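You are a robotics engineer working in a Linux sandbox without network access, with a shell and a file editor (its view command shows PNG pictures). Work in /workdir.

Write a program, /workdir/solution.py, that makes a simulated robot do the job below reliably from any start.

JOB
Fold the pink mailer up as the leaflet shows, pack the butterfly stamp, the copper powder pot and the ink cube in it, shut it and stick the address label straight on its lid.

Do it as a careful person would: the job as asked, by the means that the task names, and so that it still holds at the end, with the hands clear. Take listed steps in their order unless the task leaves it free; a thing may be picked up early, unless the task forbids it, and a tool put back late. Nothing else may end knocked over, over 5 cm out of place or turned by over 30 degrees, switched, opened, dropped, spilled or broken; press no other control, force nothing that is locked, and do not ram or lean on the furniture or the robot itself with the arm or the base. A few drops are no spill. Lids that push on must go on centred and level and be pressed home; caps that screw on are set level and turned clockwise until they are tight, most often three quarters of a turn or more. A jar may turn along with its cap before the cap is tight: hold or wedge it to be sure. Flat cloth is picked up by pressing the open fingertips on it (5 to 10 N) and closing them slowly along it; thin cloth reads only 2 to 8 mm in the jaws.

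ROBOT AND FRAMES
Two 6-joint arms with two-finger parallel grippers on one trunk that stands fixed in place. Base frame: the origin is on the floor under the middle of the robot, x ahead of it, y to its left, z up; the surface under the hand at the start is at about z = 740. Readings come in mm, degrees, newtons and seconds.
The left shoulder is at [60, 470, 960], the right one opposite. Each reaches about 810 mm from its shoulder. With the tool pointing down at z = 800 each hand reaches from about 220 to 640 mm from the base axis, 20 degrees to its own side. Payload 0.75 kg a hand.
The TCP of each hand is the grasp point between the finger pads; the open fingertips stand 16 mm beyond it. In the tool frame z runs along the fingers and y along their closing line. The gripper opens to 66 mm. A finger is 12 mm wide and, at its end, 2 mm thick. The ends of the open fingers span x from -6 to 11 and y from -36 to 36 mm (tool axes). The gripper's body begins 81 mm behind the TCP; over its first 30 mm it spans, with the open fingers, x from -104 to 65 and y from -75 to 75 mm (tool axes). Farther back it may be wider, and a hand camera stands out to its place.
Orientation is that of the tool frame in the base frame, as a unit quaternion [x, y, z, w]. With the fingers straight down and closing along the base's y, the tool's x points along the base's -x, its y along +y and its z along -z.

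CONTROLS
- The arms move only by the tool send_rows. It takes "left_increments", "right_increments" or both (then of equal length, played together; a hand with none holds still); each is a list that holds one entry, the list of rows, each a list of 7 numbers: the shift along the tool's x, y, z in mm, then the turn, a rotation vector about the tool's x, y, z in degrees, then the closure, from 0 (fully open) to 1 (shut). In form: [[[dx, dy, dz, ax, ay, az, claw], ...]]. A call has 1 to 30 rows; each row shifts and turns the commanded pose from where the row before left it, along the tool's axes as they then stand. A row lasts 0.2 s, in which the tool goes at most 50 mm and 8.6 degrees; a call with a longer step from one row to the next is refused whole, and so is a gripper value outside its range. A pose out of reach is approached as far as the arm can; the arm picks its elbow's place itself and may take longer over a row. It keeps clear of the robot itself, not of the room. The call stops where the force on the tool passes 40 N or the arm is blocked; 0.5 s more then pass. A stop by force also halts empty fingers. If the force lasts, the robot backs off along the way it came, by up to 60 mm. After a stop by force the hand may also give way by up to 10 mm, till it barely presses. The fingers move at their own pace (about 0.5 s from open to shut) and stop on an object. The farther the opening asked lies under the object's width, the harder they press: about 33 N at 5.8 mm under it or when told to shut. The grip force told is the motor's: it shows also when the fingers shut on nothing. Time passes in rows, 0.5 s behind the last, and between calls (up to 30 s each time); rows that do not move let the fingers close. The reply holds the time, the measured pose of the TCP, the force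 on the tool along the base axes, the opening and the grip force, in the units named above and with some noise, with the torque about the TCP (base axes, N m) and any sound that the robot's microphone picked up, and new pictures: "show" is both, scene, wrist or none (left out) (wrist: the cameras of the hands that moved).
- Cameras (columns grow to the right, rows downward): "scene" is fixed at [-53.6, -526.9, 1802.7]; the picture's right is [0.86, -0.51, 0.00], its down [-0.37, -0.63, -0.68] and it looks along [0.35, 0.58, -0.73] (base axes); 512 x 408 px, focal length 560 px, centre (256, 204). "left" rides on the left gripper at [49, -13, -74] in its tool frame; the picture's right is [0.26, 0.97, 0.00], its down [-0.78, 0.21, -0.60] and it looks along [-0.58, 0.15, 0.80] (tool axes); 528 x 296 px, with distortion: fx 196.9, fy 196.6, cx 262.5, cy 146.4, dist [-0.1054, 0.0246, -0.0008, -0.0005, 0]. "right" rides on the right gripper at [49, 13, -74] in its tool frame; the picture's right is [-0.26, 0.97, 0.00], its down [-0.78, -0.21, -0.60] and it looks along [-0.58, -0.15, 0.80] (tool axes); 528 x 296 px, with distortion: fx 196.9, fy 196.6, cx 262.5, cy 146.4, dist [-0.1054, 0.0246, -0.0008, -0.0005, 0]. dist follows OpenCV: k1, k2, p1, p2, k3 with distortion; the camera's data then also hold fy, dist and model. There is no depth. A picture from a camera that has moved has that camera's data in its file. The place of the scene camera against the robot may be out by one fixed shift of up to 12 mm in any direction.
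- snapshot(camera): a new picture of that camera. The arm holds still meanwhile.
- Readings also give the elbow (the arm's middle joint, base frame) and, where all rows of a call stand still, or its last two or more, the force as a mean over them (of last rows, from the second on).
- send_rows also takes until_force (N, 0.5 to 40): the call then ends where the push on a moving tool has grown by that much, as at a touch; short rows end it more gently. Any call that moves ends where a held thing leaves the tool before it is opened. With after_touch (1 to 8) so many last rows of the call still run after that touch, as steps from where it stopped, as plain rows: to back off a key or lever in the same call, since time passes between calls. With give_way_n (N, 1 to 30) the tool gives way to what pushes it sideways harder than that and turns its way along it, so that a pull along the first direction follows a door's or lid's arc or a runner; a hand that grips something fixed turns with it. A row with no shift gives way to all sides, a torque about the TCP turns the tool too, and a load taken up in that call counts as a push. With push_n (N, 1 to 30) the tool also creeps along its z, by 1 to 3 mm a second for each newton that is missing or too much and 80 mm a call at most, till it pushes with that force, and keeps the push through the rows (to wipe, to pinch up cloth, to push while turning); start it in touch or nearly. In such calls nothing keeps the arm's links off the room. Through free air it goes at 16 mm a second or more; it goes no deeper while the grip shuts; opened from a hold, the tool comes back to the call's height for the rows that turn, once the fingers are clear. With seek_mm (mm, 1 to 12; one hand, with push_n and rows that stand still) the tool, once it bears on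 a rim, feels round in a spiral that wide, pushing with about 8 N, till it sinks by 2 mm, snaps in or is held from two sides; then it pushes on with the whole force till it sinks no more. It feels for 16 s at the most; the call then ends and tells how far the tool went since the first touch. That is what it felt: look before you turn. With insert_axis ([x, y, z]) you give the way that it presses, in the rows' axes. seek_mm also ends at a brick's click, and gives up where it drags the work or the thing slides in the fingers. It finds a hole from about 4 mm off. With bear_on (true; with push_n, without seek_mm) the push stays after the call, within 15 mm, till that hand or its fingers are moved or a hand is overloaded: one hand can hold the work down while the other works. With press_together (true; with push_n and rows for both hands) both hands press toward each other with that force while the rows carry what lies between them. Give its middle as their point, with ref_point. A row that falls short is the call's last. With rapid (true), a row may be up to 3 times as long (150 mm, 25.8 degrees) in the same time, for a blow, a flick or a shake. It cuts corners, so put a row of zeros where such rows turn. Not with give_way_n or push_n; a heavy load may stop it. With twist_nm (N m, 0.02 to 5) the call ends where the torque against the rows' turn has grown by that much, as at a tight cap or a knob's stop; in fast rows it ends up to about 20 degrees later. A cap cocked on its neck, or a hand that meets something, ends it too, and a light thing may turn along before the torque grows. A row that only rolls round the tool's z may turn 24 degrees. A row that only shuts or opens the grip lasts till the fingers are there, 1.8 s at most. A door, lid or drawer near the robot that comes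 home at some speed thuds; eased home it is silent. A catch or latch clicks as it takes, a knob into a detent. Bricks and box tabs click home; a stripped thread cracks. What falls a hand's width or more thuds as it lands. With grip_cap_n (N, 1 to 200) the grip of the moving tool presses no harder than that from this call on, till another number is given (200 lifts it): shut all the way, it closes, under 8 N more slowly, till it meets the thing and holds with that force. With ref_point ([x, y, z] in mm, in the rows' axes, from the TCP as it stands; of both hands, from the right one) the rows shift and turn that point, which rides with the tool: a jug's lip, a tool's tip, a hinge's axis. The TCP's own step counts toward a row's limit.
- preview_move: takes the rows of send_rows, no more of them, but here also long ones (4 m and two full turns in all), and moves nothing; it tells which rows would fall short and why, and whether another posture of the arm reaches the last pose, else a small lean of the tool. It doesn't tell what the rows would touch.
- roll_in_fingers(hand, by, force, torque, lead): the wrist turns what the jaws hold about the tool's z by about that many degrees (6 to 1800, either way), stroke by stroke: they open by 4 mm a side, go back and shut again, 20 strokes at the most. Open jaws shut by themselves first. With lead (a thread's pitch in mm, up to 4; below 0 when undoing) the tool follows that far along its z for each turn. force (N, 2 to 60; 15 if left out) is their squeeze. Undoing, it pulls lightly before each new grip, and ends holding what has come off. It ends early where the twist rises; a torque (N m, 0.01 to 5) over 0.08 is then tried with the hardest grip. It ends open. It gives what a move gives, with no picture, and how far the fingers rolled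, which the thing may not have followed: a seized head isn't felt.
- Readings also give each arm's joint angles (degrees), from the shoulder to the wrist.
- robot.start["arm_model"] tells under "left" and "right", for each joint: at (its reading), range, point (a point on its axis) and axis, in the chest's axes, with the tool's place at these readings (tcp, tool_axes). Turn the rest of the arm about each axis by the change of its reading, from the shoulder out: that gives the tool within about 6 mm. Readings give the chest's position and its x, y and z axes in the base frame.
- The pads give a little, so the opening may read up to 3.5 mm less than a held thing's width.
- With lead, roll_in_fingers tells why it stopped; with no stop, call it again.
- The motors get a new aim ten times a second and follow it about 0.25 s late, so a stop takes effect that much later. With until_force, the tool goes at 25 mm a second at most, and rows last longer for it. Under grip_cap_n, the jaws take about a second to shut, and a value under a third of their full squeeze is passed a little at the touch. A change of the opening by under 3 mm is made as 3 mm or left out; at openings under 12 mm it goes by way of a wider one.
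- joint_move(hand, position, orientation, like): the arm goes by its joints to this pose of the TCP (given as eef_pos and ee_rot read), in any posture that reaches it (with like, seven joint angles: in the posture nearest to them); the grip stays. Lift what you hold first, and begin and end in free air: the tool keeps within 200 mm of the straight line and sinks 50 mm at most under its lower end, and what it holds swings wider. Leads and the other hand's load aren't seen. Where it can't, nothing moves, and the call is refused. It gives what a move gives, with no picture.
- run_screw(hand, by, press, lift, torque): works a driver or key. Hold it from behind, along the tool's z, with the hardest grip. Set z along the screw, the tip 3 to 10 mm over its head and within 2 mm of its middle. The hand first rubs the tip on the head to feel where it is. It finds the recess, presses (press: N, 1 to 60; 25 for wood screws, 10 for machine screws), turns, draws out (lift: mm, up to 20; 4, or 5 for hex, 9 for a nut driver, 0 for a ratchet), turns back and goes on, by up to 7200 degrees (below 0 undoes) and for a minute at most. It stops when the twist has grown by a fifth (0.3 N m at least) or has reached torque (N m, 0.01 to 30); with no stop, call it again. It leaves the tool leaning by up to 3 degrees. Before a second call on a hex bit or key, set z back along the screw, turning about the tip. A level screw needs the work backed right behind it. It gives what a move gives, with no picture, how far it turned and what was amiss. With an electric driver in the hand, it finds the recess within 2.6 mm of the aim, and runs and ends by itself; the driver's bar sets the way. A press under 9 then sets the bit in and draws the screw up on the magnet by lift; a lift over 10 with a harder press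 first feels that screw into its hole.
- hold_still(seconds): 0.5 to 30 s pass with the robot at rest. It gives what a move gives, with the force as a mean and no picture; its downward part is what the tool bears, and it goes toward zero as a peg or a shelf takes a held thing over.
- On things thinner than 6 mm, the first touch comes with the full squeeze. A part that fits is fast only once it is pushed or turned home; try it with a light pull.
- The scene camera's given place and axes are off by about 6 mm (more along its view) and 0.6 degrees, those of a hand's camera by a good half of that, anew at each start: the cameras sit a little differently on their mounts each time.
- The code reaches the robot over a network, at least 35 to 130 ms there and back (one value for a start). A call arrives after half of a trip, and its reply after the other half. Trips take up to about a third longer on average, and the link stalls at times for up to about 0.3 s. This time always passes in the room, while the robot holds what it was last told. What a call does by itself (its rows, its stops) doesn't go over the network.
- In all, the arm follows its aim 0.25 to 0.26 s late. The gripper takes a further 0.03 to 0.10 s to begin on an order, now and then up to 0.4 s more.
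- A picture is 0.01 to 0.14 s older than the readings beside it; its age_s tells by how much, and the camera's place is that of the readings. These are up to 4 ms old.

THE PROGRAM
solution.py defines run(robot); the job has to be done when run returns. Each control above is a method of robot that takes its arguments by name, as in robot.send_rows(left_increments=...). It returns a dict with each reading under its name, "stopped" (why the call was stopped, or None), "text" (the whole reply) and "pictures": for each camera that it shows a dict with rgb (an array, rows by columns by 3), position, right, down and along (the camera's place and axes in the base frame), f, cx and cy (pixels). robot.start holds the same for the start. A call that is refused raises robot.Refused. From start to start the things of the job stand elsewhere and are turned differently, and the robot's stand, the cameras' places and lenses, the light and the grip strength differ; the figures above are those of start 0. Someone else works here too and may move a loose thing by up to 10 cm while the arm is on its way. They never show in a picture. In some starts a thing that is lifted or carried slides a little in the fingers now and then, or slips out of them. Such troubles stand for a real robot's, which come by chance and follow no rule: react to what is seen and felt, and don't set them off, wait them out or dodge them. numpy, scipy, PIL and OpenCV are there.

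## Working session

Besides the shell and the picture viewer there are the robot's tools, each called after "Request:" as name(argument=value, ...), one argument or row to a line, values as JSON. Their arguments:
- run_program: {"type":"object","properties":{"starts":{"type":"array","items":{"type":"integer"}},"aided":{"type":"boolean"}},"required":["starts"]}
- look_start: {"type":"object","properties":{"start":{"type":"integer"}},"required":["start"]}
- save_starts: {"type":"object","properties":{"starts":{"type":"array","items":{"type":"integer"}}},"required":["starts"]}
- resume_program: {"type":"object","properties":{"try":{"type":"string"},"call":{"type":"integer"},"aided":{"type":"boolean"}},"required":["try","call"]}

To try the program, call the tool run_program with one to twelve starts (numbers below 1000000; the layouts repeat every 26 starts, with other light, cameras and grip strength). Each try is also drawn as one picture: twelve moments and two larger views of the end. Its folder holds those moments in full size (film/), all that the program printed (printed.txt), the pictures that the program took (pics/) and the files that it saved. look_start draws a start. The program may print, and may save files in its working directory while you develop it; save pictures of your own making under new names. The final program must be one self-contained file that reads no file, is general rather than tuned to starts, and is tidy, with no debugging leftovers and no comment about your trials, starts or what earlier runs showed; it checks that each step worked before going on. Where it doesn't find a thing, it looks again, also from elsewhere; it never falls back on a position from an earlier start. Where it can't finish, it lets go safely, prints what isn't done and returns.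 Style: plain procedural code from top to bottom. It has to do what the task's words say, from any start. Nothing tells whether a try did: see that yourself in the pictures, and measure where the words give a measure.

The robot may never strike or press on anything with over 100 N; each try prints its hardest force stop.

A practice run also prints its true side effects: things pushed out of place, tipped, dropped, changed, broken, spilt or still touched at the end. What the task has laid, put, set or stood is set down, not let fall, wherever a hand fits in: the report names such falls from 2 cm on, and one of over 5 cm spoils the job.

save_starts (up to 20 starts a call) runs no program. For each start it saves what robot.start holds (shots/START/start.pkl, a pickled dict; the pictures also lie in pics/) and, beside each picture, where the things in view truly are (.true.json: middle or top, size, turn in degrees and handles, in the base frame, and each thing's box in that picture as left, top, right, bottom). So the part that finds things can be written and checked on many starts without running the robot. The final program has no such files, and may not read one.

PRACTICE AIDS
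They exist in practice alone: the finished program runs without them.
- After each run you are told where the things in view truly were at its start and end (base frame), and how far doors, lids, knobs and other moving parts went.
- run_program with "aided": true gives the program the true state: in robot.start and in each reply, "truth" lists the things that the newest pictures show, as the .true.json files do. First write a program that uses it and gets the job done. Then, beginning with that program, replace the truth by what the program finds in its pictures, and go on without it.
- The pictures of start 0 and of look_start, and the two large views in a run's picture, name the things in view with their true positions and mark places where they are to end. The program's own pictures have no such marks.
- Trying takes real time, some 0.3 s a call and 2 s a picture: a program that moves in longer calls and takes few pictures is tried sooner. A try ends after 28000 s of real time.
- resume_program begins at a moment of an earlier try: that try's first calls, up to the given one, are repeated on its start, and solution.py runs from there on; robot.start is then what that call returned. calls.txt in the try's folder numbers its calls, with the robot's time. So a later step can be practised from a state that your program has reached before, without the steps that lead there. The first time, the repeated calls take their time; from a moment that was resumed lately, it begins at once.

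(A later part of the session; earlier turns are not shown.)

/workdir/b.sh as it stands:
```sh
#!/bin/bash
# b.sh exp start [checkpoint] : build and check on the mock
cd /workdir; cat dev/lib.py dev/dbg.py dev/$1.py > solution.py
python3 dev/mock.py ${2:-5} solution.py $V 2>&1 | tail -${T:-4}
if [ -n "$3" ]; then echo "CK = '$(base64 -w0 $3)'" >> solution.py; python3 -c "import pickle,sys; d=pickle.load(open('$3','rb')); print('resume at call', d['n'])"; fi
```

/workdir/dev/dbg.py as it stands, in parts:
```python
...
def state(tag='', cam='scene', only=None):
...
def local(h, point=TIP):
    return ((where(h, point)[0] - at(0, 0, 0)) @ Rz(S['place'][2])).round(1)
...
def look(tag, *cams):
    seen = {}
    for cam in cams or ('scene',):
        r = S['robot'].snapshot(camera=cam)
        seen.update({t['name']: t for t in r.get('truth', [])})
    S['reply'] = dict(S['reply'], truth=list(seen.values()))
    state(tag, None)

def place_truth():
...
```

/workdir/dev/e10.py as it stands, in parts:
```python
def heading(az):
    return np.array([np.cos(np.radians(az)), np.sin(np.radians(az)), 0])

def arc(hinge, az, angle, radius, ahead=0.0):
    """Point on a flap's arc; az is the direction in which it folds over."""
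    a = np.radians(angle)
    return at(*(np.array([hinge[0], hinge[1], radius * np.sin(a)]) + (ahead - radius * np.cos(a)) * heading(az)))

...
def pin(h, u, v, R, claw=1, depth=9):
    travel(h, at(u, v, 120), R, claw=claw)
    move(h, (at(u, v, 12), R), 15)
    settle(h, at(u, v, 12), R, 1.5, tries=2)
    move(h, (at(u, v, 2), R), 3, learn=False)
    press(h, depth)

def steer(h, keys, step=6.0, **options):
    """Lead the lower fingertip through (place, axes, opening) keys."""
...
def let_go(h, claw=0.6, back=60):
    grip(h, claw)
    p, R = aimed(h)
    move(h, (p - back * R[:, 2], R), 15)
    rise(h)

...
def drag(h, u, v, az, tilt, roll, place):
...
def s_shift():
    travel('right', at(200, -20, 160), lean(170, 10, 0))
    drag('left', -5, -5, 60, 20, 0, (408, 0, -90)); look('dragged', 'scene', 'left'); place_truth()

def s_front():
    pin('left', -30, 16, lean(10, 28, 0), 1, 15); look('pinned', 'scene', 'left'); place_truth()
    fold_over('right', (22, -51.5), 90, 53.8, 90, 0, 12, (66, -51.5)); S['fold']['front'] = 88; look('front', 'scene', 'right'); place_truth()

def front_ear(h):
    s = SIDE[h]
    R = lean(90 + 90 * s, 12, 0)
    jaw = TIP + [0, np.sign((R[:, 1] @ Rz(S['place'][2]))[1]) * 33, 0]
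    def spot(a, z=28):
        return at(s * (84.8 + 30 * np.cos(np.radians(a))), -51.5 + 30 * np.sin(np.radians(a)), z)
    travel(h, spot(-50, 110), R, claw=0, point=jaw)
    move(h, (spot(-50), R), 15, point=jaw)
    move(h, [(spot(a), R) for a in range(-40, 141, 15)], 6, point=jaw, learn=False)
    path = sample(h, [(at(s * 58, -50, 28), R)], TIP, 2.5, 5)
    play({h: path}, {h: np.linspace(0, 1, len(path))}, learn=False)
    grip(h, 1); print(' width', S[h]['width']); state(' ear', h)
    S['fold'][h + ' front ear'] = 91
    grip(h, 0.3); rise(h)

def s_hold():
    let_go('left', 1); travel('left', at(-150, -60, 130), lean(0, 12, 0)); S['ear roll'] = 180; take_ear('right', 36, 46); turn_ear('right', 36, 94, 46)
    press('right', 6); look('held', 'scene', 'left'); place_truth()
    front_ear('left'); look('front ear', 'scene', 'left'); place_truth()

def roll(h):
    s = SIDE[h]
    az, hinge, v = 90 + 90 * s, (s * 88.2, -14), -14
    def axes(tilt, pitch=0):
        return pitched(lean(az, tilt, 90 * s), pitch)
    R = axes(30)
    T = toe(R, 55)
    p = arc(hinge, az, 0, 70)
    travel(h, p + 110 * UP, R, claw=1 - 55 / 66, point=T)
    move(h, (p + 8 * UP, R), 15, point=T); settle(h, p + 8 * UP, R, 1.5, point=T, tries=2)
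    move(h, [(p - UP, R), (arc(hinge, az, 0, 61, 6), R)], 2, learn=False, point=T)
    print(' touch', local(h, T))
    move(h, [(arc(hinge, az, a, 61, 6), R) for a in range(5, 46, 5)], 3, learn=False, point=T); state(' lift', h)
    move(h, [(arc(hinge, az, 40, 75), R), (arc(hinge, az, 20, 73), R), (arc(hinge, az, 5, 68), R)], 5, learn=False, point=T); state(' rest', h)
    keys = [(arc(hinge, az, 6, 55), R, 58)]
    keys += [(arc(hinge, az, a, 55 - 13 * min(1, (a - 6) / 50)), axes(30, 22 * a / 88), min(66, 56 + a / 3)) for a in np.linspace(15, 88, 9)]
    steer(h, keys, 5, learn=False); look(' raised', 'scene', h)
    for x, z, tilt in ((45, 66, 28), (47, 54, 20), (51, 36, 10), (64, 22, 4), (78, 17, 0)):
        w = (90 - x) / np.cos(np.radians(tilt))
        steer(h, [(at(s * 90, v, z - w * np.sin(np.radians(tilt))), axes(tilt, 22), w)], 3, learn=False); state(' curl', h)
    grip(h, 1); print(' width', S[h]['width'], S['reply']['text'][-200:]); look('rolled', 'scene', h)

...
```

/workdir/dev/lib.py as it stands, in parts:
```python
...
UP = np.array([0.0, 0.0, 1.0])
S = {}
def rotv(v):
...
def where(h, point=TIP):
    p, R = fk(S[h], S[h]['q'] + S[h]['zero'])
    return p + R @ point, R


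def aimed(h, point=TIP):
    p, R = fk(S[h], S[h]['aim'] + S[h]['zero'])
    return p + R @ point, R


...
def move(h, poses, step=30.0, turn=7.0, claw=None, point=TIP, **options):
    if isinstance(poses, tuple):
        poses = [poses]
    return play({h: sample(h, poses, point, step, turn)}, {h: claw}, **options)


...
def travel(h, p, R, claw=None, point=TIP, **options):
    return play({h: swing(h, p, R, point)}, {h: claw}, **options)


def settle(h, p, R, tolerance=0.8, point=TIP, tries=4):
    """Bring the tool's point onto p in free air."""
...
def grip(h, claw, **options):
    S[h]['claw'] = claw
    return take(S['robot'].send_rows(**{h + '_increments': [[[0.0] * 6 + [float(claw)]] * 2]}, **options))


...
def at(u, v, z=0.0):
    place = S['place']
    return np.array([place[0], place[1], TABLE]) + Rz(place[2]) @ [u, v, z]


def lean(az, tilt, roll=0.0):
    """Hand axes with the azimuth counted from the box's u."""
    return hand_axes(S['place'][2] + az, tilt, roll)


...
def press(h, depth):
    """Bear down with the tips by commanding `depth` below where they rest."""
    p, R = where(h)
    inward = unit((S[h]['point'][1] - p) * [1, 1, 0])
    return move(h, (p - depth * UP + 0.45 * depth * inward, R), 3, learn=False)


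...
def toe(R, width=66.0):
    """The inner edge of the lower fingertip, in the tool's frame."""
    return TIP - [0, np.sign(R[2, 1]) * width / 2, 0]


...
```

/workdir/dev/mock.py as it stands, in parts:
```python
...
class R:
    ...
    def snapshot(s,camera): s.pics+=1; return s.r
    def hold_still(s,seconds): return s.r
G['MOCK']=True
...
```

View /workdir/tmp/a.png

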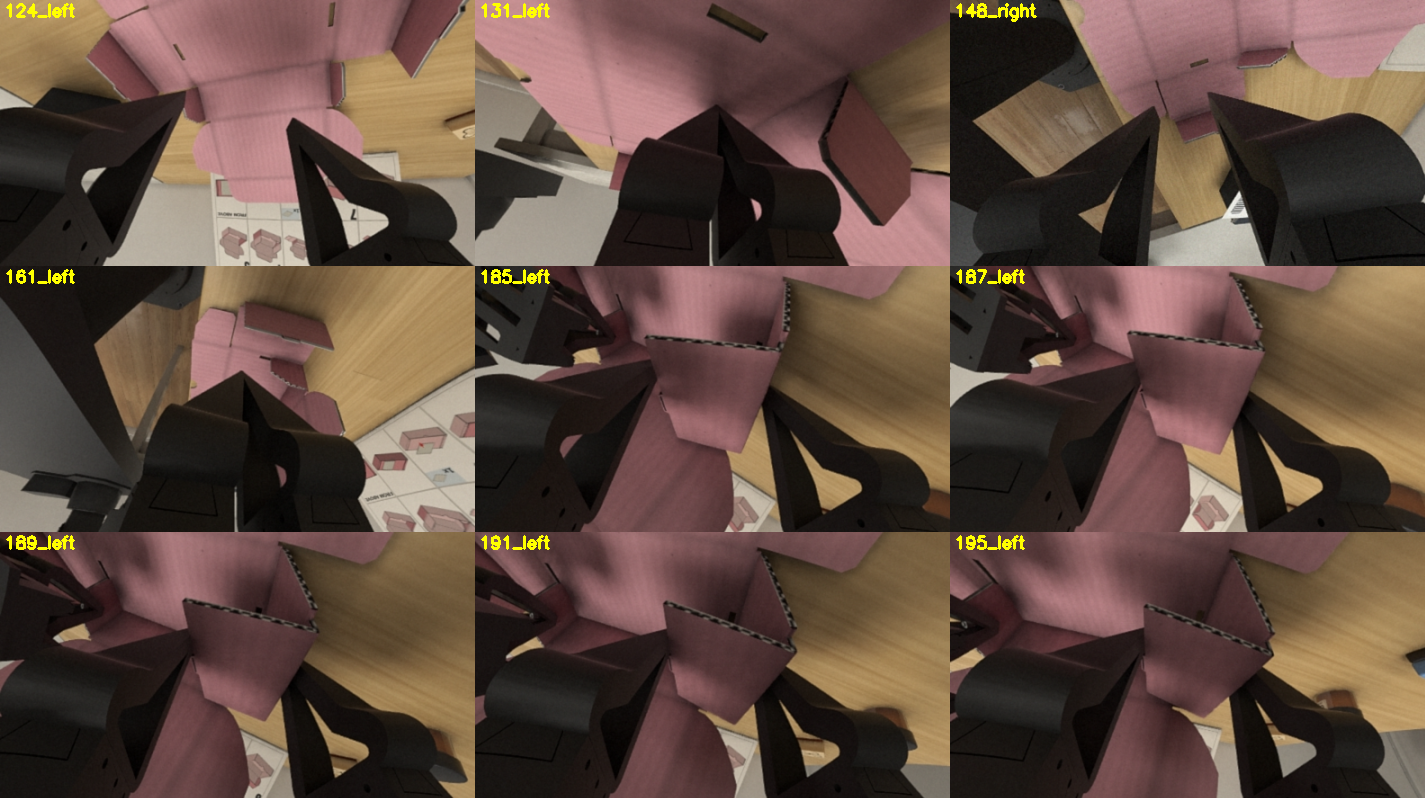

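```bash
cd /workdir
python3 - <<'E'
s=open('dev/e10.py').read()
s=s.replace("drag('left', -5, -5, 60, 20, 0, (408, 0, -90))","drag('left', -5, -5, 55, 26, 0, (436, 0, -90))")
s=s.replace("let_go('left', 1); travel('left', at(-150, -60, 130), lean(0, 12, 0)); ","let_go('left', 1); travel('right', at(200, -20, 160), lean(170, 10, 0)); drag('left', -5, 5, 55, 26, 0, (378, 0, -90)); look('back', 'scene', 'left'); place_truth()\n    travel('left', at(-150, -60, 130), lean(0, 12, 0)); ")
a=s.index("    keys = [(arc(hinge, az, 6, 55), R, 58)]"); b=s.index("    grip(h, 1); print(' width', S[h]['width'], S['reply']['text']")
s=s[:a]+'''    keys = [(arc(hinge, az, 6, 55), R, 60)]
    keys += [(arc(hinge, az, a, 55 - 8 * min(1, (a - 6) / 50)), axes(30, 22 * a / 96), min(66, 58 + a / 3)) for a in np.linspace(15, 96, 9)]
    steer(h, keys, 5, learn=False); look(' raised', 'scene', h)
    for z, tilt, w in ((48, 34, 35), (42, 20, 30), (33, 12, 23), (26, 5, 15), (22, 0, 10)):
        steer(h, [(at(s * (83 + (48 - z) / 5), v, z), axes(tilt, 22), w)], 3, learn=False); state(' curl', h)
'''+s[b:]
s=s.replace("S['reply']['text'][-200:]); look('rolled'","S['reply'].keys()); look('rolled'")
open('dev/e10.py','w').write(s)
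E
T=14 ./b.sh e10 5 runs/017_start5/ck_s_raise.pkl
```

```text
CLOSE 86 left {'front': -1, 'left back ear': -2} ['grip', 'let_go', 's_hold']
CLOSE 92 left {'front': -7} ['move', 'drag', 's_hold']
CLOSE 93 left {'front': -11} ['move', 'drag', 's_hold']
CLOSE 94 left {'front': -17} ['move', 'press', 'drag', 's_hold']
CLOSE 95 left {'front': -14} ['move', 'drag', 's_hold']
CLOSE 96 left {'front': -8} ['move', 'rise', 'drag', 's_hold']
CLOSE 101 right {'table': 11, 'front': 1} ['move', 'turn_ear', 's_hold']
CLOSE 102 right {'table': 5, 'front': -4, 'right front ear': -2} ['move', 'press', 's_hold']
CLOSE 106 left {'front': 2} ['front_ear', 's_hold']
CLOSE 107 left {'front': 2} ['grip', 'front_ear', 's_hold']
CLOSE 119 left {'tuck': 2} ['steer', 'roll', 's_roll']
CLOSE 120 left {'tuck': 2, 'left front ear': 1} ['steer', 'roll', 's_roll']
CLOSE 121 left {'tuck': 3, 'left front ear': -1} ['grip', 'roll', 's_roll']
calls 121 pics 38 t 335
resume at call 84
```

Request:
resume_program(
  try="017_start5",
  call=84,
  aided=true,
)

```text
start 5: the program crashed; ended at 352 s after 74 calls; force stops 0; side effects: kit box right back ear is still touched; kit box left side is still touched; picture: runs/019_start5/film.png
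truly, at the start (base frame, mm): pink mailer middle [389.0, 17.0, 741.0], turned -90.0 degrees; butterfly stamp middle [602.0, 315.0, 752.0], turned -46.0 degrees; pink mailer inside top [393.0, 17.0, 743.0], turned -90.0 degrees; copper powder pot middle [434.0, 269.0, 758.0], turned 44.0 degrees; ink cube middle [339.0, 267.0, 750.0], turned 86.0 degrees; address label middle [443.0, -284.0, 815.0], turned -119.0 degrees; pink mailer left inner wall middle [388.0, 190.0, 741.0], turned to 0.0 degrees (shut 90.0, open 0.0); pink mailer left wall top middle [388.0, 161.0, 741.0], turned to -0.0 degrees (shut 90.0, open 0.0); pink mailer left outer wall middle [388.0, 132.0, 741.0], turned to -0.0 degrees (shut 90.0, open 0.0); pink mailer left back ear middle [465.0, 124.0, 741.0], turned to 0.0 degrees (shut 90.0, open 0.0); pink mailer left front ear middle [312.0, 123.0, 741.0], turned to -0.0 degrees (shut 90.0, open 0.0); pink mailer front wall middle [311.0, 16.0, 741.0], turned to 0.0 degrees (shut 90.0, open 0.0); pink mailer right front ear middle [313.0, -91.0, 741.0], turned to -0.0 degrees (shut 90.0, open 0.0); pink mailer left lid wing middle [543.0, 114.0, 741.0], turned to 0.0 degrees (shut 90.0, open 0.0); pink mailer right outer wall middle [390.0, -98.0, 741.0], turned to -0.0 degrees (shut 90.0, open 0.0); pink mailer right wall top middle [390.0, -128.0, 741.0], turned to -0.0 degrees (shut 90.0, open 0.0)
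truly, at the end (base frame, mm): pink mailer middle [391.0, 5.0, 750.0], turned -79.0 degrees; butterfly stamp middle [602.0, 315.0, 752.0], turned -46.0 degrees; copper powder pot middle [439.0, 278.0, 758.0], turned 45.0 degrees; address label middle [443.0, -284.0, 815.0], turned -119.0 degrees; pink mailer left inner wall middle [373.0, 65.0, 810.0], turned to 83.5 degrees (shut 90.0, open 0.0); pink mailer right back ear middle [433.0, -71.0, 777.0], turned to 97.0 degrees (shut 90.0, open 0.0); pink mailer left wall top middle [369.0, 91.0, 807.0], turned to 7.2 degrees (shut 90.0, open 0.0); pink mailer left outer wall middle [372.0, 91.0, 777.0], turned to 89.4 degrees (shut 90.0, open 0.0); pink mailer right outer wall middle [412.0, -108.0, 749.0], turned to 0.2 degrees (shut 90.0, open 0.0); pink mailer left back ear middle [401.0, 93.0, 778.0], turned to 89.7 degrees (shut 90.0, open 0.0); pink mailer right inner wall middle [415.0, -139.0, 776.0], turned to 83.5 degrees (shut 90.0, open 0.0); pink mailer right wall top middle [418.0, -137.0, 750.0], turned to 9.9 degrees (shut 90.0, open 0.0); pink mailer right lid wing middle [451.0, -82.0, 857.0], turned to 0.0 degrees (shut 90.0, open 0.0); pink mailer left lid wing middle [416.0, 107.0, 859.0], turned to 0.0 degrees (shut 90.0, open 0.0); pink mailer back wall middle [439.0, 14.0, 781.0], turned to 88.9 degrees (shut 90.0, open 0.0); pink mailer left front ear middle [296.0, 96.0, 744.0], turned to 0.8 degrees (shut 90.0, open 0.0)
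truly, parts that move: pink mailer left inner wall turns from 90 (shut) to 0 (open) degrees: 0 at the start, 0 to 83.5 on the way, 83.5 at the end; pink mailer left wall top turns from 90 (shut) to 0 (open) degrees: -0 at the start, -0 to 9.8 on the way, 7.2 at the end; pink mailer left outer wall turns from 90 (shut) to 0 (open) degrees: -0 at the start, -0 to 89.4 on the way, 89.4 at the end; pink mailer left back ear turns from 90 (shut) to 0 (open) degrees: 0 at the start, 0 to 89.7 on the way, 89.7 at the end; pink mailer left front ear turns from 90 (shut) to 0 (open) degrees: -0 at the start, -0 to 0.8 on the way, 0.8 at the end; pink mailer front wall turns from 90 (shut) to 0 (open) degrees: 0 at the start, 0 to 2.4 on the way, 2.4 at the end; pink mailer right front ear turns from 90 (shut) to 0 (open) degrees: -0 at the start, -0 to 0.9 on the way, 0.9 at the end; pink mailer left lid wing turns from 90 (shut) to 0 (open) degrees: 0 at the start, 0 to 0 on the way, 0 at the end
[214s] dragged [433.0, 2.0, 741.0] y-90.0 t0 B=35 Lbe=90 F=1 Rbe=88 Rin=84 Lin=84 Rfe=1
== s_shift done, call 94
[224s] pinned [436.0, -1.0, 741.0] y-90.0 t0 B=35 Lbe=90 F=1 Ltop=10 Lin=84 Lfe=1 Rbe=88
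 touch [  18.3 -103.1    1.3]
 over [ 65.9 -11.4   4.3]
[262s] front [440.0, -1.0, 741.0] y-88.0 t0 B=35 Lbe=90 Ltop=10 Lin=84 Lfe=1 Rbe=88 Rin=84 Rfe=1 Rtop=10
== s_front done, call 114
[292s] back [388.0, 3.0, 741.0] y-85.0 t0 B=35 Lbe=90 Rbe=88 Rin=84 Lin=84
 width 2.0 None
[311s] held [392.0, 11.0, 752.0] y-82.0 t6 Rbe=94 Rin=84 Rtop=10 B=89 Rfe=1 Lin=84
 width 0.0
[323s]  ear [392.0, 11.0, 751.0] y-82.0 t6 Rbe=94 Rin=84 Lfe=1 Rtop=10 F=2 Lbe=90 B=89 Lin=84
[328s] front ear [392.0, 11.0, 751.0] y-82.0 t6 Rbe=94 Rin=84 Rtop=10 B=89 Rfe=1 Lbe=90
== s_hold done, call 147
 touch [-144.7   -9.8    3.2]
[343s]  lift [393.0, 8.0, 753.0] y-81.0 t6 Lin=84 Rbe=95 Ltop=10 Lout=29 Lbe=90 Rin=84 Rtop=10
[347s]  rest [392.0, 9.0, 751.0] y-81.0 t6 Ltop=10 Rbe=94 Lin=84 Lout=10 Lbe=90 Rin=84 Rtop=10 Lfe=1
[352s]  raised [391.0, 5.0, 750.0] y-79.0 t6 Lin=84 Rbe=97 Ltop=7 Lout=89 Rin=84 Rtop=10 B=89 Lfe=1
Traceback (most recent call last):
  File "solution.py", line 812, in run
    staged(robot, [s_known, s_right, s_left, s_raise, s_shift, s_front, s_hold, s_roll])
    ~~~~~~^^^^^^^^^^^^^^^^^^^^^^^^^^^^^^^^^^^^^^^^^^^^^^^^^^^^^^^^^^^^^^^^^^^^^^^^^^^^^^
  File "solution.py", line 612, in staged
    f()
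    ~^^
  File "solution.py", line 809, in s_roll
    roll('left')
    ~~~~^^^^^^^^
  File "solution.py", line 805, in roll
    steer(h, [(at(s * (83 + (48 - z) / 5), v, z), axes(tilt, 22), w)], 3, learn=False); state(' curl', h)
    ~~~~~^^^^^^^^^^^^^^^^^^^^^^^^^^^^^^^^^^^^^^^^^^^^^^^^^^^^^^^^^^^^^^^^^^^^^^^^^^^^^
  File "solution.py", line 662, in steer
    leg = sample(h, [pose], TIP, min(step, 8), 5)
  File "solution.py", line 153, in sample
    raise Failed('the %s hand cannot reach %s' % (h, np.round(ps[i])))
<run_path>.Failed: the left hand cannot reach [365.  74. 797.]
```

```bash
cd /workdir && ls runs/019_start5/*.pkl && python3 - <<'E'
s=open('dev/e10.py').read()
a=s.index("def s_front():"); b=s.index("def front_ear")
s=s[:a]+'''def s_front():
    pin('left', -30, 16, lean(10, 28, 0), 1, 15); look('pinned', 'scene', 'left'); place_truth()
    h, hinge, az, length = 'right', (26, -51.5), 90, 53.8
    for tilt, pre, roll in ((8, 12, 90), (8, 22, 90), (18, 22, 90)):
        R = lean(az, tilt, roll)
        T = toe(R)
        p = arc(hinge, az, 0, length + 9)
        travel(h, p + 60 * UP, R, claw=0, point=T)
        move(h, (p + 8 * UP, R), 15, point=T); settle(h, p + 8 * UP, R, 1.5, point=T, tries=2)
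        move(h, (p - 3 * UP, R), 2, learn=False, point=T); state(' down %s' % local(h, T), h)
        move(h, (arc(hinge, az, 0, length, pre) - 2 * UP, R), 2, learn=False, point=T); state(' touch %s %s' % (local(h, T), S['reply']['right_wrist_force']), h)
        for a in (4, 10, 20):
            move(h, [(arc(hinge, az, a, length, pre), R)], 2, learn=False, point=T); state(' up %s' % local(h, T), h)
        move(h, (p + 60 * UP, R), 8, point=T); look('after', 'scene', h); place_truth()

'''+s[b:]
s=s.replace("s_front, s_hold, s_roll])","s_front, s_hold, s_roll], 's_front')")
open('dev/e11.py','w').write(s)
E
T=3 ./b.sh e11 5 runs/019_start5/ck_s_shift.pkl
```

```text
runs/019_start5/ck_s_front.pkl
runs/019_start5/ck_s_hold.pkl
runs/019_start5/ck_s_shift.pkl
CLOSE 90 right {'other': 3} ['move', 's_front']
CLOSE 91 right {'other': 6} ['move', 's_front']
calls 99 pics 39 t 259
resume at call 94
```

Request:
resume_program(
  try="019_start5",
  call=94,
  aided=true,
)

```text
start 5: the program ran to its end; ended at 285 s after 57 calls; force stops 0; side effects: kit box is still touched; picture: runs/020_start5/film.png
truly, at the start (base frame, mm): pink mailer middle [389.0, 17.0, 741.0], turned -90.0 degrees; butterfly stamp middle [602.0, 315.0, 752.0], turned -46.0 degrees; pink mailer inside top [393.0, 17.0, 743.0], turned -90.0 degrees; copper powder pot middle [434.0, 269.0, 758.0], turned 44.0 degrees; ink cube middle [339.0, 267.0, 750.0], turned 86.0 degrees; address label middle [443.0, -284.0, 815.0], turned -119.0 degrees; pink mailer left inner wall middle [388.0, 190.0, 741.0], turned to 0.0 degrees (shut 90.0, open 0.0); pink mailer left wall top middle [388.0, 161.0, 741.0], turned to -0.0 degrees (shut 90.0, open 0.0); pink mailer left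 outer wall middle [388.0, 132.0, 741.0], turned to -0.0 degrees (shut 90.0, open 0.0); pink mailer left back ear middle [465.0, 124.0, 741.0], turned to 0.0 degrees (shut 90.0, open 0.0); pink mailer left front ear middle [312.0, 123.0, 741.0], turned to -0.0 degrees (shut 90.0, open 0.0); pink mailer front wall middle [311.0, 16.0, 741.0], turned to 0.0 degrees (shut 90.0, open 0.0); pink mailer right front ear middle [313.0, -91.0, 741.0], turned to -0.0 degrees (shut 90.0, open 0.0); pink mailer left lid wing middle [543.0, 114.0, 741.0], turned to 0.0 degrees (shut 90.0, open 0.0); pink mailer right outer wall middle [390.0, -98.0, 741.0], turned to -0.0 degrees (shut 90.0, open 0.0); pink mailer right wall top middle [390.0, -128.0, 741.0], turned to -0.0 degrees (shut 90.0, open 0.0)
truly, at the end (base frame, mm): pink mailer middle [462.0, 4.0, 741.0], turned -80.0 degrees; butterfly stamp middle [602.0, 315.0, 752.0], turned -46.0 degrees; pink mailer inside top [466.0, 4.0, 743.0], turned -80.0 degrees; copper powder pot middle [439.0, 278.0, 758.0], turned 45.0 degrees; address label middle [443.0, -284.0, 815.0], turned -119.0 degrees; pink mailer left back ear middle [506.0, 97.0, 774.0], turned to 89.7 degrees (shut 90.0, open 0.0); pink mailer back wall middle [535.0, 16.0, 757.0], turned to 35.4 degrees (shut 90.0, open 0.0); pink mailer left outer wall middle [443.0, 117.0, 742.0], turned to 0.2 degrees (shut 90.0, open 0.0); pink mailer front wall middle [386.0, -9.0, 742.0], turned to 0.7 degrees (shut 90.0, open 0.0); pink mailer right front ear middle [405.0, -115.0, 742.0], turned to 0.8 degrees (shut 90.0, open 0.0); pink mailer right back ear middle [535.0, -71.0, 774.0], turned to 88.5 degrees (shut 90.0, open 0.0); pink mailer lid middle [596.0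, 26.0, 801.0], turned to -0.3 degrees (shut 90.0, open 0.0); pink mailer right outer wall middle [482.0, -110.0, 742.0], turned to 0.0 degrees (shut 90.0, open 0.0); pink mailer left lid wing middle [580.0, 121.0, 801.0], turned to 0.0 degrees (shut 90.0, open 0.0); pink mailer right inner wall middle [487.0, -141.0, 768.0], turned to 83.5 degrees (shut 90.0, open 0.0); pink mailer right wall top middle [487.0, -139.0, 742.0], turned to 9.8 degrees (shut 90.0, open 0.0)
truly, parts that move: pink mailer left inner wall turns from 90 (shut) to 0 (open) degrees: 0 at the start, 0 to 83.5 on the way, 83.5 at the end; pink mailer left wall top turns from 90 (shut) to 0 (open) degrees: -0 at the start, -0 to 9.8 on the way, 9.8 at the end; pink mailer left outer wall turns from 90 (shut) to 0 (open) degrees: -0 at the start, -0 to 0.4 on the way, 0.2 at the end; pink mailer left back ear turns from 90 (shut) to 0 (open) degrees: 0 at the start, 0 to 89.7 on the way, 89.7 at the end; pink mailer left front ear turns from 90 (shut) to 0 (open) degrees: -0 at the start, -0 to 0.8 on the way, 0.8 at the end; pink mailer front wall turns from 90 (shut) to 0 (open) degrees: 0 at the start, 0 to 8 on the way, 0.7 at the end; pink mailer right front ear turns from 90 (shut) to 0 (open) degrees: -0 at the start, -0 to 0.8 on the way, 0.8 at the end; pink mailer left lid wing turns from 90 (shut) to 0 (open) degrees: 0 at the start, 0 to 0 on the way, 0 at the end
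[226s] pinned [435.0, -2.0, 741.0] y-90.0 t0 B=35 Lbe=90 F=1 Ltop=10 Lin=84 Lfe=1 Rbe=88
[239s]  down [  25.3 -112.8    1. ] [435.0, -2.0, 741.0] y-90.0 t0 F=1 B=35 Lbe=90 Rfe=1 Lfe=1 Rbe=88 Rtop=10
[242s]  touch [  22.3 -102.9    1.1] [-15.5, -14.7, 9.2] [435.0, -2.0, 741.0] y-90.0 t0 F=1 B=35 Lbe=90 Rfe=1 Lfe=1 Rbe=88 Rtop=10
[243s]  up [  23.7 -100.1    1.7] [438.0, -1.0, 741.0] y-88.0 t0 F=2 Lbe=90 B=35 Rfe=1 Lfe=1 Rbe=88 Rtop=10 Rin=84
[244s]  up [ 25.5 -98.8   2.5] [439.0, -2.0, 741.0] y-88.0 t0 F=2 Lbe=90 B=35 Rfe=1 Lfe=1 Rbe=88 Rtop=10 Rin=84
[246s]  up [ 27.8 -90.7  13.7] [439.0, -2.0, 741.0] y-88.0 t0 F=1 Lbe=90 B=35 Rfe=1 Lfe=1 Rbe=88 Rin=84 Rtop=10
[249s] after [439.0, -2.0, 741.0] y-88.0 t0 Lbe=90 B=35 F=1 Rfe=1 Rbe=88 Rin=84 Rtop=10
[256s]  down [  24.8 -113.     1.2] [439.0, -2.0, 741.0] y-88.0 t0 F=1 Lbe=90 B=35 Rfe=1 Rbe=88 Rtop=10 Rin=84
[260s]  touch [ 21.  -96.6   1.2] [-17.8, -16.6, 9.0] [445.0, 1.0, 741.0] y-87.0 t0 F=1 Lbe=90 B=35 Rfe=1 Rbe=88 Rtop=10 Rin=84
[261s]  up [ 23.  -92.3   2.9] [449.0, 1.0, 741.0] y-85.0 t0 F=2 Lbe=90 B=35 Rfe=1 Rbe=88 Rtop=10 Rin=84
[263s]  up [ 24.5 -91.    4.2] [450.0, 1.0, 741.0] y-85.0 t0 F=4 Lbe=90 B=35 Rfe=1 Rbe=88 Rin=84 Rtop=10
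[265s]  up [ 26.1 -89.6   8.3] [451.0, 1.0, 742.0] y-84.0 t0 F=8 Lbe=90 B=35 Rfe=1 Rbe=88 Rin=84 Rtop=10
[267s] after [451.0, 1.0, 741.0] y-84.0 t0 Lbe=90 B=35 Rfe=1 Rbe=88 Rin=84 Rtop=10
[274s]  down [  26.3 -114.9    1.5] [451.0, 1.0, 741.0] y-84.0 t0 Lbe=90 B=35 Rfe=1 Rbe=88 Rin=84 Rtop=10
[278s]  touch [ 19.4 -98.    1.6] [-20.4, -17.2, 14.8] [456.0, 3.0, 741.0] y-83.0 t0 Lbe=90 B=35 Rfe=1 Rbe=88 Rin=84 Rtop=10
[280s]  up [ 22.8 -91.1   2.3] [462.0, 4.0, 741.0] y-81.0 t0 Lbe=90 B=35 Rfe=1 Rbe=88 Rin=84 Rtop=10
[281s]  up [ 23.8 -90.9   3.4] [462.0, 4.0, 741.0] y-80.0 t0 F=1 Lbe=90 B=35 Rfe=1 Rbe=88 Rin=84 Rtop=10
[283s]  up [ 25.8 -90.1   7.8] [462.0, 4.0, 741.0] y-80.0 t0 F=4 Lbe=90 B=35 Rfe=1 Rbe=88 Rin=84 Rtop=10
[285s] after [462.0, 4.0, 741.0] y-80.0 t0 Lbe=90 B=35 F=1 Rfe=1 Rbe=88 Rin=84 Rtop=10
== s_front done, call 151
```

```bash
cd /workdir && python3 - <<'E'
s=open('dev/e11.py').read()
a=s.index("def s_front():"); b=s.index("def front_ear")
s=s[:a]+'''def force(h):
    r = S['robot'].hold_still(seconds=1); return np.array(r[h + '_wrist_force'])

def s_front():
    h = 'left'; R = lean(10, 28, 0)
    travel(h, at(-30, 16, 120), R, claw=1); move(h, (at(-30, 16, 25), R), 15); settle(h, at(-30, 16, 25), R, 1.5, tries=2)
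    move(h, (at(-30, 16, 12), R), 3, learn=False); f0 = force(h); print('free', f0, local(h))
    move(h, (at(-30, 16, 2), R), 3, learn=False); print('z2', force(h) - f0, local(h))
    for d in (8, 15, 25):
        press(h, d); print('press', d, force(h) - f0, local(h))
    look('pinned', 'scene', 'left'); place_truth()
    h, hinge, az, length = 'right', (26, -51.5), 90, 53.8
    R = lean(az, 8, 90)
    T = toe(R)
    p = arc(hinge, az, 0, length + 9)
    travel(h, p + 60 * UP, R, claw=0, point=T)
    F = {}
    for z in (15, 0):
        move(h, (p + (8 + z) * UP, R), 15, point=T); settle(h, p + (8 + z) * UP, R, 1.5, point=T, tries=2)
        keys = [p - 3 * UP] + [arc(hinge, az, 0, length, pre) - 2 * UP for pre in (6, 14)] + [arc(hinge, az, a, length, 14) for a in (4, 10, 20, 30, 45)]
        for i, k in enumerate(keys):
            move(h, (k + z * UP, R), 2, learn=False, point=T)
            f = force(h); F.setdefault(i, f)
            if z == 0:
                state(' %s err %s F %s' % (local(h, T), where(h, T)[0] - k, f - F[i]), h)
        move(h, (p + 60 * UP, R), 8, point=T)

'''+s[b:]
open('dev/e11.py','w').write(s)
E
sed -i "s/def hold_still(s,seconds): return s.r/def hold_still(s,seconds): return s.r/" dev/mock.py; T=3 ./b.sh e11 5 runs/019_start5/ck_s_shift.pkl
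```

```text
CLOSE 76 left {'table': 12, 'left back ear': -6} ['move', 'press', 's_front']
CLOSE 77 left {'table': -13, 'left back ear': -6, 'left outer': -13, 'left top': -7, 'left inner': 0} ['move', 'press', 's_front']
calls 99 pics 26 t 255
resume at call 94
```

Request:
resume_program(
  try="019_start5",
  call=94,
  aided=true,
)

```text
start 5: the program ran to its end; ended at 310 s after 64 calls; force stops 0; side effects: kit box is still touched; picture: runs/021_start5/film.png
truly, at the start (base frame, mm): pink mailer middle [389.0, 17.0, 741.0], turned -90.0 degrees; butterfly stamp middle [602.0, 315.0, 752.0], turned -46.0 degrees; pink mailer inside top [393.0, 17.0, 743.0], turned -90.0 degrees; copper powder pot middle [434.0, 269.0, 758.0], turned 44.0 degrees; ink cube middle [339.0, 267.0, 750.0], turned 86.0 degrees; address label middle [443.0, -284.0, 815.0], turned -119.0 degrees; pink mailer left inner wall middle [388.0, 190.0, 741.0], turned to 0.0 degrees (shut 90.0, open 0.0); pink mailer left wall top middle [388.0, 161.0, 741.0], turned to -0.0 degrees (shut 90.0, open 0.0); pink mailer left outer wall middle [388.0, 132.0, 741.0], turned to -0.0 degrees (shut 90.0, open 0.0); pink mailer left back ear middle [465.0, 124.0, 741.0], turned to 0.0 degrees (shut 90.0, open 0.0); pink mailer left front ear middle [312.0, 123.0, 741.0], turned to -0.0 degrees (shut 90.0, open 0.0); pink mailer front wall middle [311.0, 16.0, 741.0], turned to 0.0 degrees (shut 90.0, open 0.0); pink mailer right front ear middle [313.0, -91.0, 741.0], turned to -0.0 degrees (shut 90.0, open 0.0); pink mailer left lid wing middle [543.0, 114.0, 741.0], turned to 0.0 degrees (shut 90.0, open 0.0); pink mailer right outer wall middle [390.0, -98.0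, 741.0], turned to -0.0 degrees (shut 90.0, open 0.0); pink mailer right wall top middle [390.0, -128.0, 741.0], turned to -0.0 degrees (shut 90.0, open 0.0)
truly, at the end (base frame, mm): pink mailer middle [442.0, -2.0, 741.0], turned -87.0 degrees; butterfly stamp middle [602.0, 315.0, 752.0], turned -46.0 degrees; pink mailer inside top [446.0, -2.0, 743.0], turned -87.0 degrees; copper powder pot middle [439.0, 278.0, 758.0], turned 45.0 degrees; address label middle [443.0, -284.0, 815.0], turned -119.0 degrees; pink mailer back wall middle [516.0, 2.0, 757.0], turned to 35.4 degrees (shut 90.0, open 0.0); pink mailer left back ear middle [497.0, 86.0, 774.0], turned to 89.7 degrees (shut 90.0, open 0.0); pink mailer front wall middle [365.0, -6.0, 742.0], turned to 2.1 degrees (shut 90.0, open 0.0); pink mailer left outer wall middle [436.0, 113.0, 742.0], turned to 0.3 degrees (shut 90.0, open 0.0); pink mailer right front ear middle [372.0, -113.0, 743.0], turned to 0.8 degrees (shut 90.0, open 0.0); pink mailer left inner wall middle [434.0, 144.0, 769.0], turned to 83.5 degrees (shut 90.0, open 0.0); pink mailer right back ear middle [506.0, -84.0, 774.0], turned to 88.5 degrees (shut 90.0, open 0.0); pink mailer lid middle [578.0, 6.0, 801.0], turned to -0.3 degrees (shut 90.0, open 0.0); pink mailer left lid wing middle [573.0, 102.0, 801.0], turned to 0.0 degrees (shut 90.0, open 0.0); pink mailer right outer wall middle [449.0, -117.0, 742.0], turned to 0.1 degrees (shut 90.0, open 0.0); pink mailer right inner wall middle [450.0, -148.0, 768.0], turned to 83.5 degrees (shut 90.0, open 0.0)
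truly, parts that move: pink mailer left inner wall turns from 90 (shut) to 0 (open) degrees: 0 at the start, 0 to 83.5 on the way, 83.5 at the end; pink mailer left wall top turns from 90 (shut) to 0 (open) degrees: -0 at the start, -0 to 9.8 on the way, 9.8 at the end; pink mailer left outer wall turns from 90 (shut) to 0 (open) degrees: -0 at the start, -0 to 0.4 on the way, 0.3 at the end; pink mailer left back ear turns from 90 (shut) to 0 (open) degrees: 0 at the start, 0 to 89.7 on the way, 89.7 at the end; pink mailer left front ear turns from 90 (shut) to 0 (open) degrees: -0 at the start, -0 to 0.8 on the way, 0.8 at the end; pink mailer front wall turns from 90 (shut) to 0 (open) degrees: 0 at the start, 0 to 15 on the way, 2.1 at the end; pink mailer right front ear turns from 90 (shut) to 0 (open) degrees: -0 at the start, -0 to 0.8 on the way, 0.8 at the end; pink mailer left lid wing turns from 90 (shut) to 0 (open) degrees: 0 at the start, 0 to 0 on the way, 0 at the end
free [-3.6  3.   3.8] [-28.4  16.1  13.8]
z2 [-1.6  2.4  3.1] [-27.1  17.4   7.6]
press 8 [ 9.7 -7.4  2.4] [-26.2  17.7   7.6]
press 15 [ 3.6 -2.9 10.7] [-25.8  18.4   7.5]
press 25 [ 5.2 -2.4 19.1] [-25.2  19.2   7.5]
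[234s] pinned [436.0, -2.0, 741.0] y-89.0 t0 B=35 Lbe=90 F=1 Ltop=10 Lin=84 Lfe=1 Rbe=88
[282s]  [  24.3 -113.9    1.1] err [0.4 1.7 4.1] F [ -6.  -10.2   6.1] [437.0, -2.0, 741.0] y-90.0 t0 F=1 B=35 Lbe=90 Rfe=1 Lfe=1 Rbe=88 Rtop=10
[286s]  [  23.  -103.6    1.1] err [-4.4  2.9  3.1] F [-4.  -2.   2.6] [437.0, -2.0, 741.0] y-90.0 t0 F=1 B=35 Lbe=90 Rfe=1 Lfe=1 Rbe=88 Rtop=10 Rin=84
[290s]  [  22.8 -102.4    1.2] err [-11.2   3.1   3.2] F [-9.7 -7.3  7.8] [437.0, -2.0, 741.0] y-90.0 t0 F=1 B=35 Lbe=90 Rfe=1 Lfe=1 Rbe=88 Rtop=10 Rin=84
[293s]  [  23.2 -100.4    1.5] err [-9.3  2.6 -2.3] F [-9.9 -5.4 -0.1] [439.0, -1.0, 741.0] y-89.0 t0 F=2 B=35 Lbe=90 Rfe=1 Lfe=1 Rbe=88 Rtop=10 Rin=84
[296s]  [ 23.8 -99.9   2.8] err [-9.5  2.  -6.5] F [-2.2  2.2 -0.7] [439.0, -2.0, 741.0] y-89.0 t0 F=4 B=35 Lbe=90 Rfe=1 Lfe=1 Rbe=88 Rtop=10 Rin=84
[299s]  [ 25.7 -97.7   8.1] err [ -9.7   0.2 -10.3] F [-7.4 -4.1 -2. ] [441.0, -2.0, 741.0] y-88.0 t0 F=9 B=35 Lbe=90 Rfe=1 Lfe=1 Rbe=88 Rin=84 Rtop=10
[302s]  [ 27.  -96.1  14. ] err [-12.   -1.2 -12.9] F [-5.1 -1.  -3.7] [442.0, -2.0, 742.0] y-87.0 t0 F=15 B=35 Lbe=90 Rfe=1 Lfe=1 Rbe=88 Rin=84 Rtop=10
[307s]  [ 26.5 -75.7  34.4] err [-0.2 -0.5 -3.6] F [ 0.1  0.  -2.1] [442.0, -2.0, 741.0] y-87.0 t0 F=2 B=35 Lbe=90 Rfe=1 Lfe=1 Rbe=88 Rin=84 Rtop=10
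== s_front done, call 158
```

```bash
cd /workdir
python3 - <<'E'
s=open('dev/e11.py').read()
a=s.index("def s_front():"); b=s.index("def front_ear")
s=s[:a]+'''def s_front():
    pin('left', -22, 14, lean(10, 28, 0), 1, 24); look('pinned', 'scene', 'left'); place_truth()
    p, R = aimed('left'); move('left', (p - 9 * heading(S['place'][2] + 90), R), 3, learn=False); look('pulled', 'scene'); place_truth()
    h, hinge, az, length = 'right', (26, -51.5), 90, 53.8
    R = lean(az, 8, 90)
    T = toe(R)
    p = arc(hinge, az, 0, length + 9)
    travel(h, p + 60 * UP, R, claw=0, point=T)
    move(h, (p + 8 * UP, R), 15, point=T); settle(h, p + 8 * UP, R, 1.5, point=T, tries=2)
    move(h, [(p - 2 * UP, R), (arc(hinge, az, 0, length, 20) + 0 * UP, R)], 2, learn=False, point=T); state(' touch %s' % local(h, T), h)
    for a in (15, 30, 45, 60):
        k = arc(hinge, az, a, length, 20 - a / 8)
        move(h, [(k, R)], 3, learn=False, point=T)
        state(' %s err %s F %s' % (local(h, T), where(h, T)[0] - k, S['reply']['right_wrist_force']), h)
    move(h, (p + 60 * UP, R), 8, point=T); state('end', h)

'''+s[b:]
open('dev/e11.py','w').write(s)
E
T=3 ./b.sh e11 5 runs/019_start5/ck_s_shift.pkl
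```

```text
CLOSE 83 right {'other': -11} ['move', 's_front']
CLOSE 84 right {'other': -2} ['move', 's_front']
calls 84 pics 25 t 231
resume at call 94
```

Request:
resume_program(
  try="019_start5",
  call=94,
  aided=true,
)

```text
start 5: the program ran to its end; ended at 252 s after 25 calls; force stops 0; side effects: kit box is still touched; picture: runs/022_start5/film.png
truly, at the start (base frame, mm): pink mailer middle [389.0, 17.0, 741.0], turned -90.0 degrees; butterfly stamp middle [602.0, 315.0, 752.0], turned -46.0 degrees; pink mailer inside top [393.0, 17.0, 743.0], turned -90.0 degrees; copper powder pot middle [434.0, 269.0, 758.0], turned 44.0 degrees; ink cube middle [339.0, 267.0, 750.0], turned 86.0 degrees; address label middle [443.0, -284.0, 815.0], turned -119.0 degrees; pink mailer left inner wall middle [388.0, 190.0, 741.0], turned to 0.0 degrees (shut 90.0, open 0.0); pink mailer left wall top middle [388.0, 161.0, 741.0], turned to -0.0 degrees (shut 90.0, open 0.0); pink mailer left outer wall middle [388.0, 132.0, 741.0], turned to -0.0 degrees (shut 90.0, open 0.0); pink mailer left back ear middle [465.0, 124.0, 741.0], turned to 0.0 degrees (shut 90.0, open 0.0); pink mailer left front ear middle [312.0, 123.0, 741.0], turned to -0.0 degrees (shut 90.0, open 0.0); pink mailer front wall middle [311.0, 16.0, 741.0], turned to 0.0 degrees (shut 90.0, open 0.0); pink mailer right front ear middle [313.0, -91.0, 741.0], turned to -0.0 degrees (shut 90.0, open 0.0); pink mailer left lid wing middle [543.0, 114.0, 741.0], turned to 0.0 degrees (shut 90.0, open 0.0); pink mailer right outer wall middle [390.0, -98.0, 741.0], turned to -0.0 degrees (shut 90.0, open 0.0); pink mailer right wall top middle [390.0, -128.0, 741.0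], turned to -0.0 degrees (shut 90.0, open 0.0)
truly, at the end (base frame, mm): pink mailer middle [444.0, 4.0, 741.0], turned -86.0 degrees; butterfly stamp middle [602.0, 315.0, 752.0], turned -46.0 degrees; pink mailer inside top [448.0, 5.0, 743.0], turned -86.0 degrees; copper powder pot middle [439.0, 278.0, 758.0], turned 45.0 degrees; address label middle [443.0, -284.0, 815.0], turned -119.0 degrees; pink mailer front wall middle [367.0, -1.0, 742.0], turned to 1.2 degrees (shut 90.0, open 0.0); pink mailer back wall middle [517.0, 10.0, 757.0], turned to 35.3 degrees (shut 90.0, open 0.0); pink mailer left back ear middle [497.0, 94.0, 774.0], turned to 89.7 degrees (shut 90.0, open 0.0); pink mailer left outer wall middle [435.0, 119.0, 742.0], turned to 0.3 degrees (shut 90.0, open 0.0); pink mailer right front ear middle [376.0, -108.0, 742.0], turned to 0.8 degrees (shut 90.0, open 0.0); pink mailer right back ear middle [509.0, -76.0, 774.0], turned to 88.5 degrees (shut 90.0, open 0.0); pink mailer left inner wall middle [433.0, 150.0, 769.0], turned to 83.5 degrees (shut 90.0, open 0.0); pink mailer right outer wall middle [453.0, -110.0, 742.0], turned to 0.2 degrees (shut 90.0, open 0.0); pink mailer lid middle [579.0, 15.0, 801.0], turned to -0.3 degrees (shut 90.0, open 0.0); pink mailer right inner wall middle [455.0, -142.0, 769.0], turned to 83.5 degrees (shut 90.0, open 0.0); pink mailer right wall top middle [455.0, -140.0, 742.0], turned to 9.9 degrees (shut 90.0, open 0.0)
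truly, parts that move: pink mailer left inner wall turns from 90 (shut) to 0 (open) degrees: 0 at the start, 0 to 83.5 on the way, 83.5 at the end; pink mailer left wall top turns from 90 (shut) to 0 (open) degrees: -0 at the start, -0 to 9.8 on the way, 9.8 at the end; pink mailer left outer wall turns from 90 (shut) to 0 (open) degrees: -0 at the start, -0 to 0.4 on the way, 0.3 at the end; pink mailer left back ear turns from 90 (shut) to 0 (open) degrees: 0 at the start, 0 to 89.7 on the way, 89.7 at the end; pink mailer left front ear turns from 90 (shut) to 0 (open) degrees: -0 at the start, -0 to 0.8 on the way, 0.8 at the end; pink mailer front wall turns from 90 (shut) to 0 (open) degrees: 0 at the start, 0 to 1.2 on the way, 1.2 at the end; pink mailer right front ear turns from 90 (shut) to 0 (open) degrees: -0 at the start, -0 to 0.8 on the way, 0.8 at the end; pink mailer left lid wing turns from 90 (shut) to 0 (open) degrees: 0 at the start, 0 to 0 on the way, 0 at the end
[226s] pinned [434.0, 1.0, 741.0] y-90.0 t0 B=35 Lbe=90 F=1 Rbe=88 Ltop=10 Lin=84 Lfe=1
[228s] pulled [432.0, 2.0, 741.0] y-89.0 t0 B=35 Lbe=90 F=1 Rbe=88 Ltop=10 Lin=84 Lfe=1
[242s]  touch [ 21.4 -97.1   1.2] [438.0, 5.0, 741.0] y-89.0 t0 F=1 B=35 Rfe=1 Lbe=90 Lfe=1 Rbe=88 Rtop=10 Rin=84
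[244s]  [ 27.5 -86.9   8.8] err [-1.6 -1.5 -5.1] F [-1.8, -0.4, -5.6] [444.0, 4.0, 741.0] y-86.0 t0 F=1 B=35 Rfe=1 Lbe=90 Lfe=1 Rbe=88 Rin=84 Rtop=10
[246s]  [ 27.3 -83.   21.8] err [-1.2 -1.3 -5.1] F [-0.8, -0.9, -6.0] [444.0, 4.0, 741.0] y-86.0 t0 F=1 B=35 Lbe=90 Rfe=1 Lfe=1 Rbe=88 Rin=84 Rtop=10
[248s]  [ 28.6 -78.2  30.9] err [-3.  -2.6 -7.1] F [-3.0, -2.8, -8.2] [444.0, 4.0, 741.0] y-86.0 t0 F=1 B=35 Lbe=90 Rfe=1 Lfe=1 Rbe=88 Rin=84 Rtop=10
[250s]  [ 29.4 -75.9  33. ] err [-10.   -3.5 -13.6] F [-15.4, -16.1, -5.6] [444.0, 4.0, 741.0] y-86.0 t0 F=1 B=35 Lbe=90 Rfe=1 Lfe=1 Rbe=88 Rin=84 Rtop=10
[252s] end [444.0, 4.0, 741.0] y-86.0 t0 F=1 B=35 Lbe=90 Rfe=1 Lfe=1 Rbe=88 Rin=84 Rtop=10
== s_front done, call 119
```

```bash
cd /workdir && python3 - <<'E'
s=open('dev/e11.py').read()
a=s.index("def s_front():"); b=s.index("def front_ear")
s=s[:a]+'''def s_front():
    h, hinge, az, length = 'right', (30, -51.5), 90, 53.8
    pin('left', -22, 14, lean(10, 28, 0), 1, 22)
    for tilt, side, zc, pre in ((8, 0, -5, 10), (2, 0, -3, 10), (-4, 0, -3, 10), (2, 15, -3, 10), (8, 15, -3, 10), (8, -10, -3, 10), (14, 15, -3, 10), (8, 0, -3, 7), (2, 0, -5, 14)):
        look('--', 'scene', 'left'); place_truth()
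        if S['place'][0] > 440:
            p, R = aimed('left'); move('left', (p - [S['place'][0] - 425, 0, 0], R), 3, learn=False); move('left', (aimed('left')[0] + [6, 0, 0], R), 3, learn=False); look('pulled', 'scene', 'left'); place_truth()
        R = rotv(np.radians(side) * heading(S['place'][2] + 90)) @ lean(az, tilt, 90)
        T = toe(R) - [np.sign(R[2, 0]) * 5 * (side != 0), 0, 0]
        p = arc(hinge, az, 0, length + 9)
        travel(h, p + 30 * UP, R, claw=0, point=T)
        move(h, (p + 8 * UP, R), 15, point=T); settle(h, p + 8 * UP, R, 1.5, point=T, tries=2)
        move(h, [(p + zc * UP, R), (arc(hinge, az, 0, length, pre) + zc * UP, R)], 2, learn=False, point=T); t = local(h, T)
        out = []
        for a in (8, 14, 20):
            move(h, [(arc(hinge, az, a, length, pre), R)], 2, learn=False, point=T)
            r = S['robot'].snapshot(camera=h); out.append((local(h, T)[2], [x['now'] for x in r.get('truth', []) if x['name'].endswith('front wall')]))
        print('TRY', tilt, side, zc, pre, t, out)
        move(h, (p + 30 * UP, R), 8, point=T)

'''+s[b:]
s=s.replace("look('--', 'scene', 'left')","look(None, 'scene', 'left')")
open('dev/e11.py','w').write(s)
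s=open('dev/dbg.py').read()
s=s.replace("    state(tag, None)\n","    if tag is not None:\n        state(tag, None)\n")
open('dev/dbg.py','w').write(s)
E
T=3 ./b.sh e11 5 runs/019_start5/ck_s_shift.pkl
```

```text
CLOSE 137 right {'other': -1} ['move', 's_front']
CLOSE 138 right {'other': 0} ['move', 's_front']
calls 138 pics 61 t 328
resume at call 94
```

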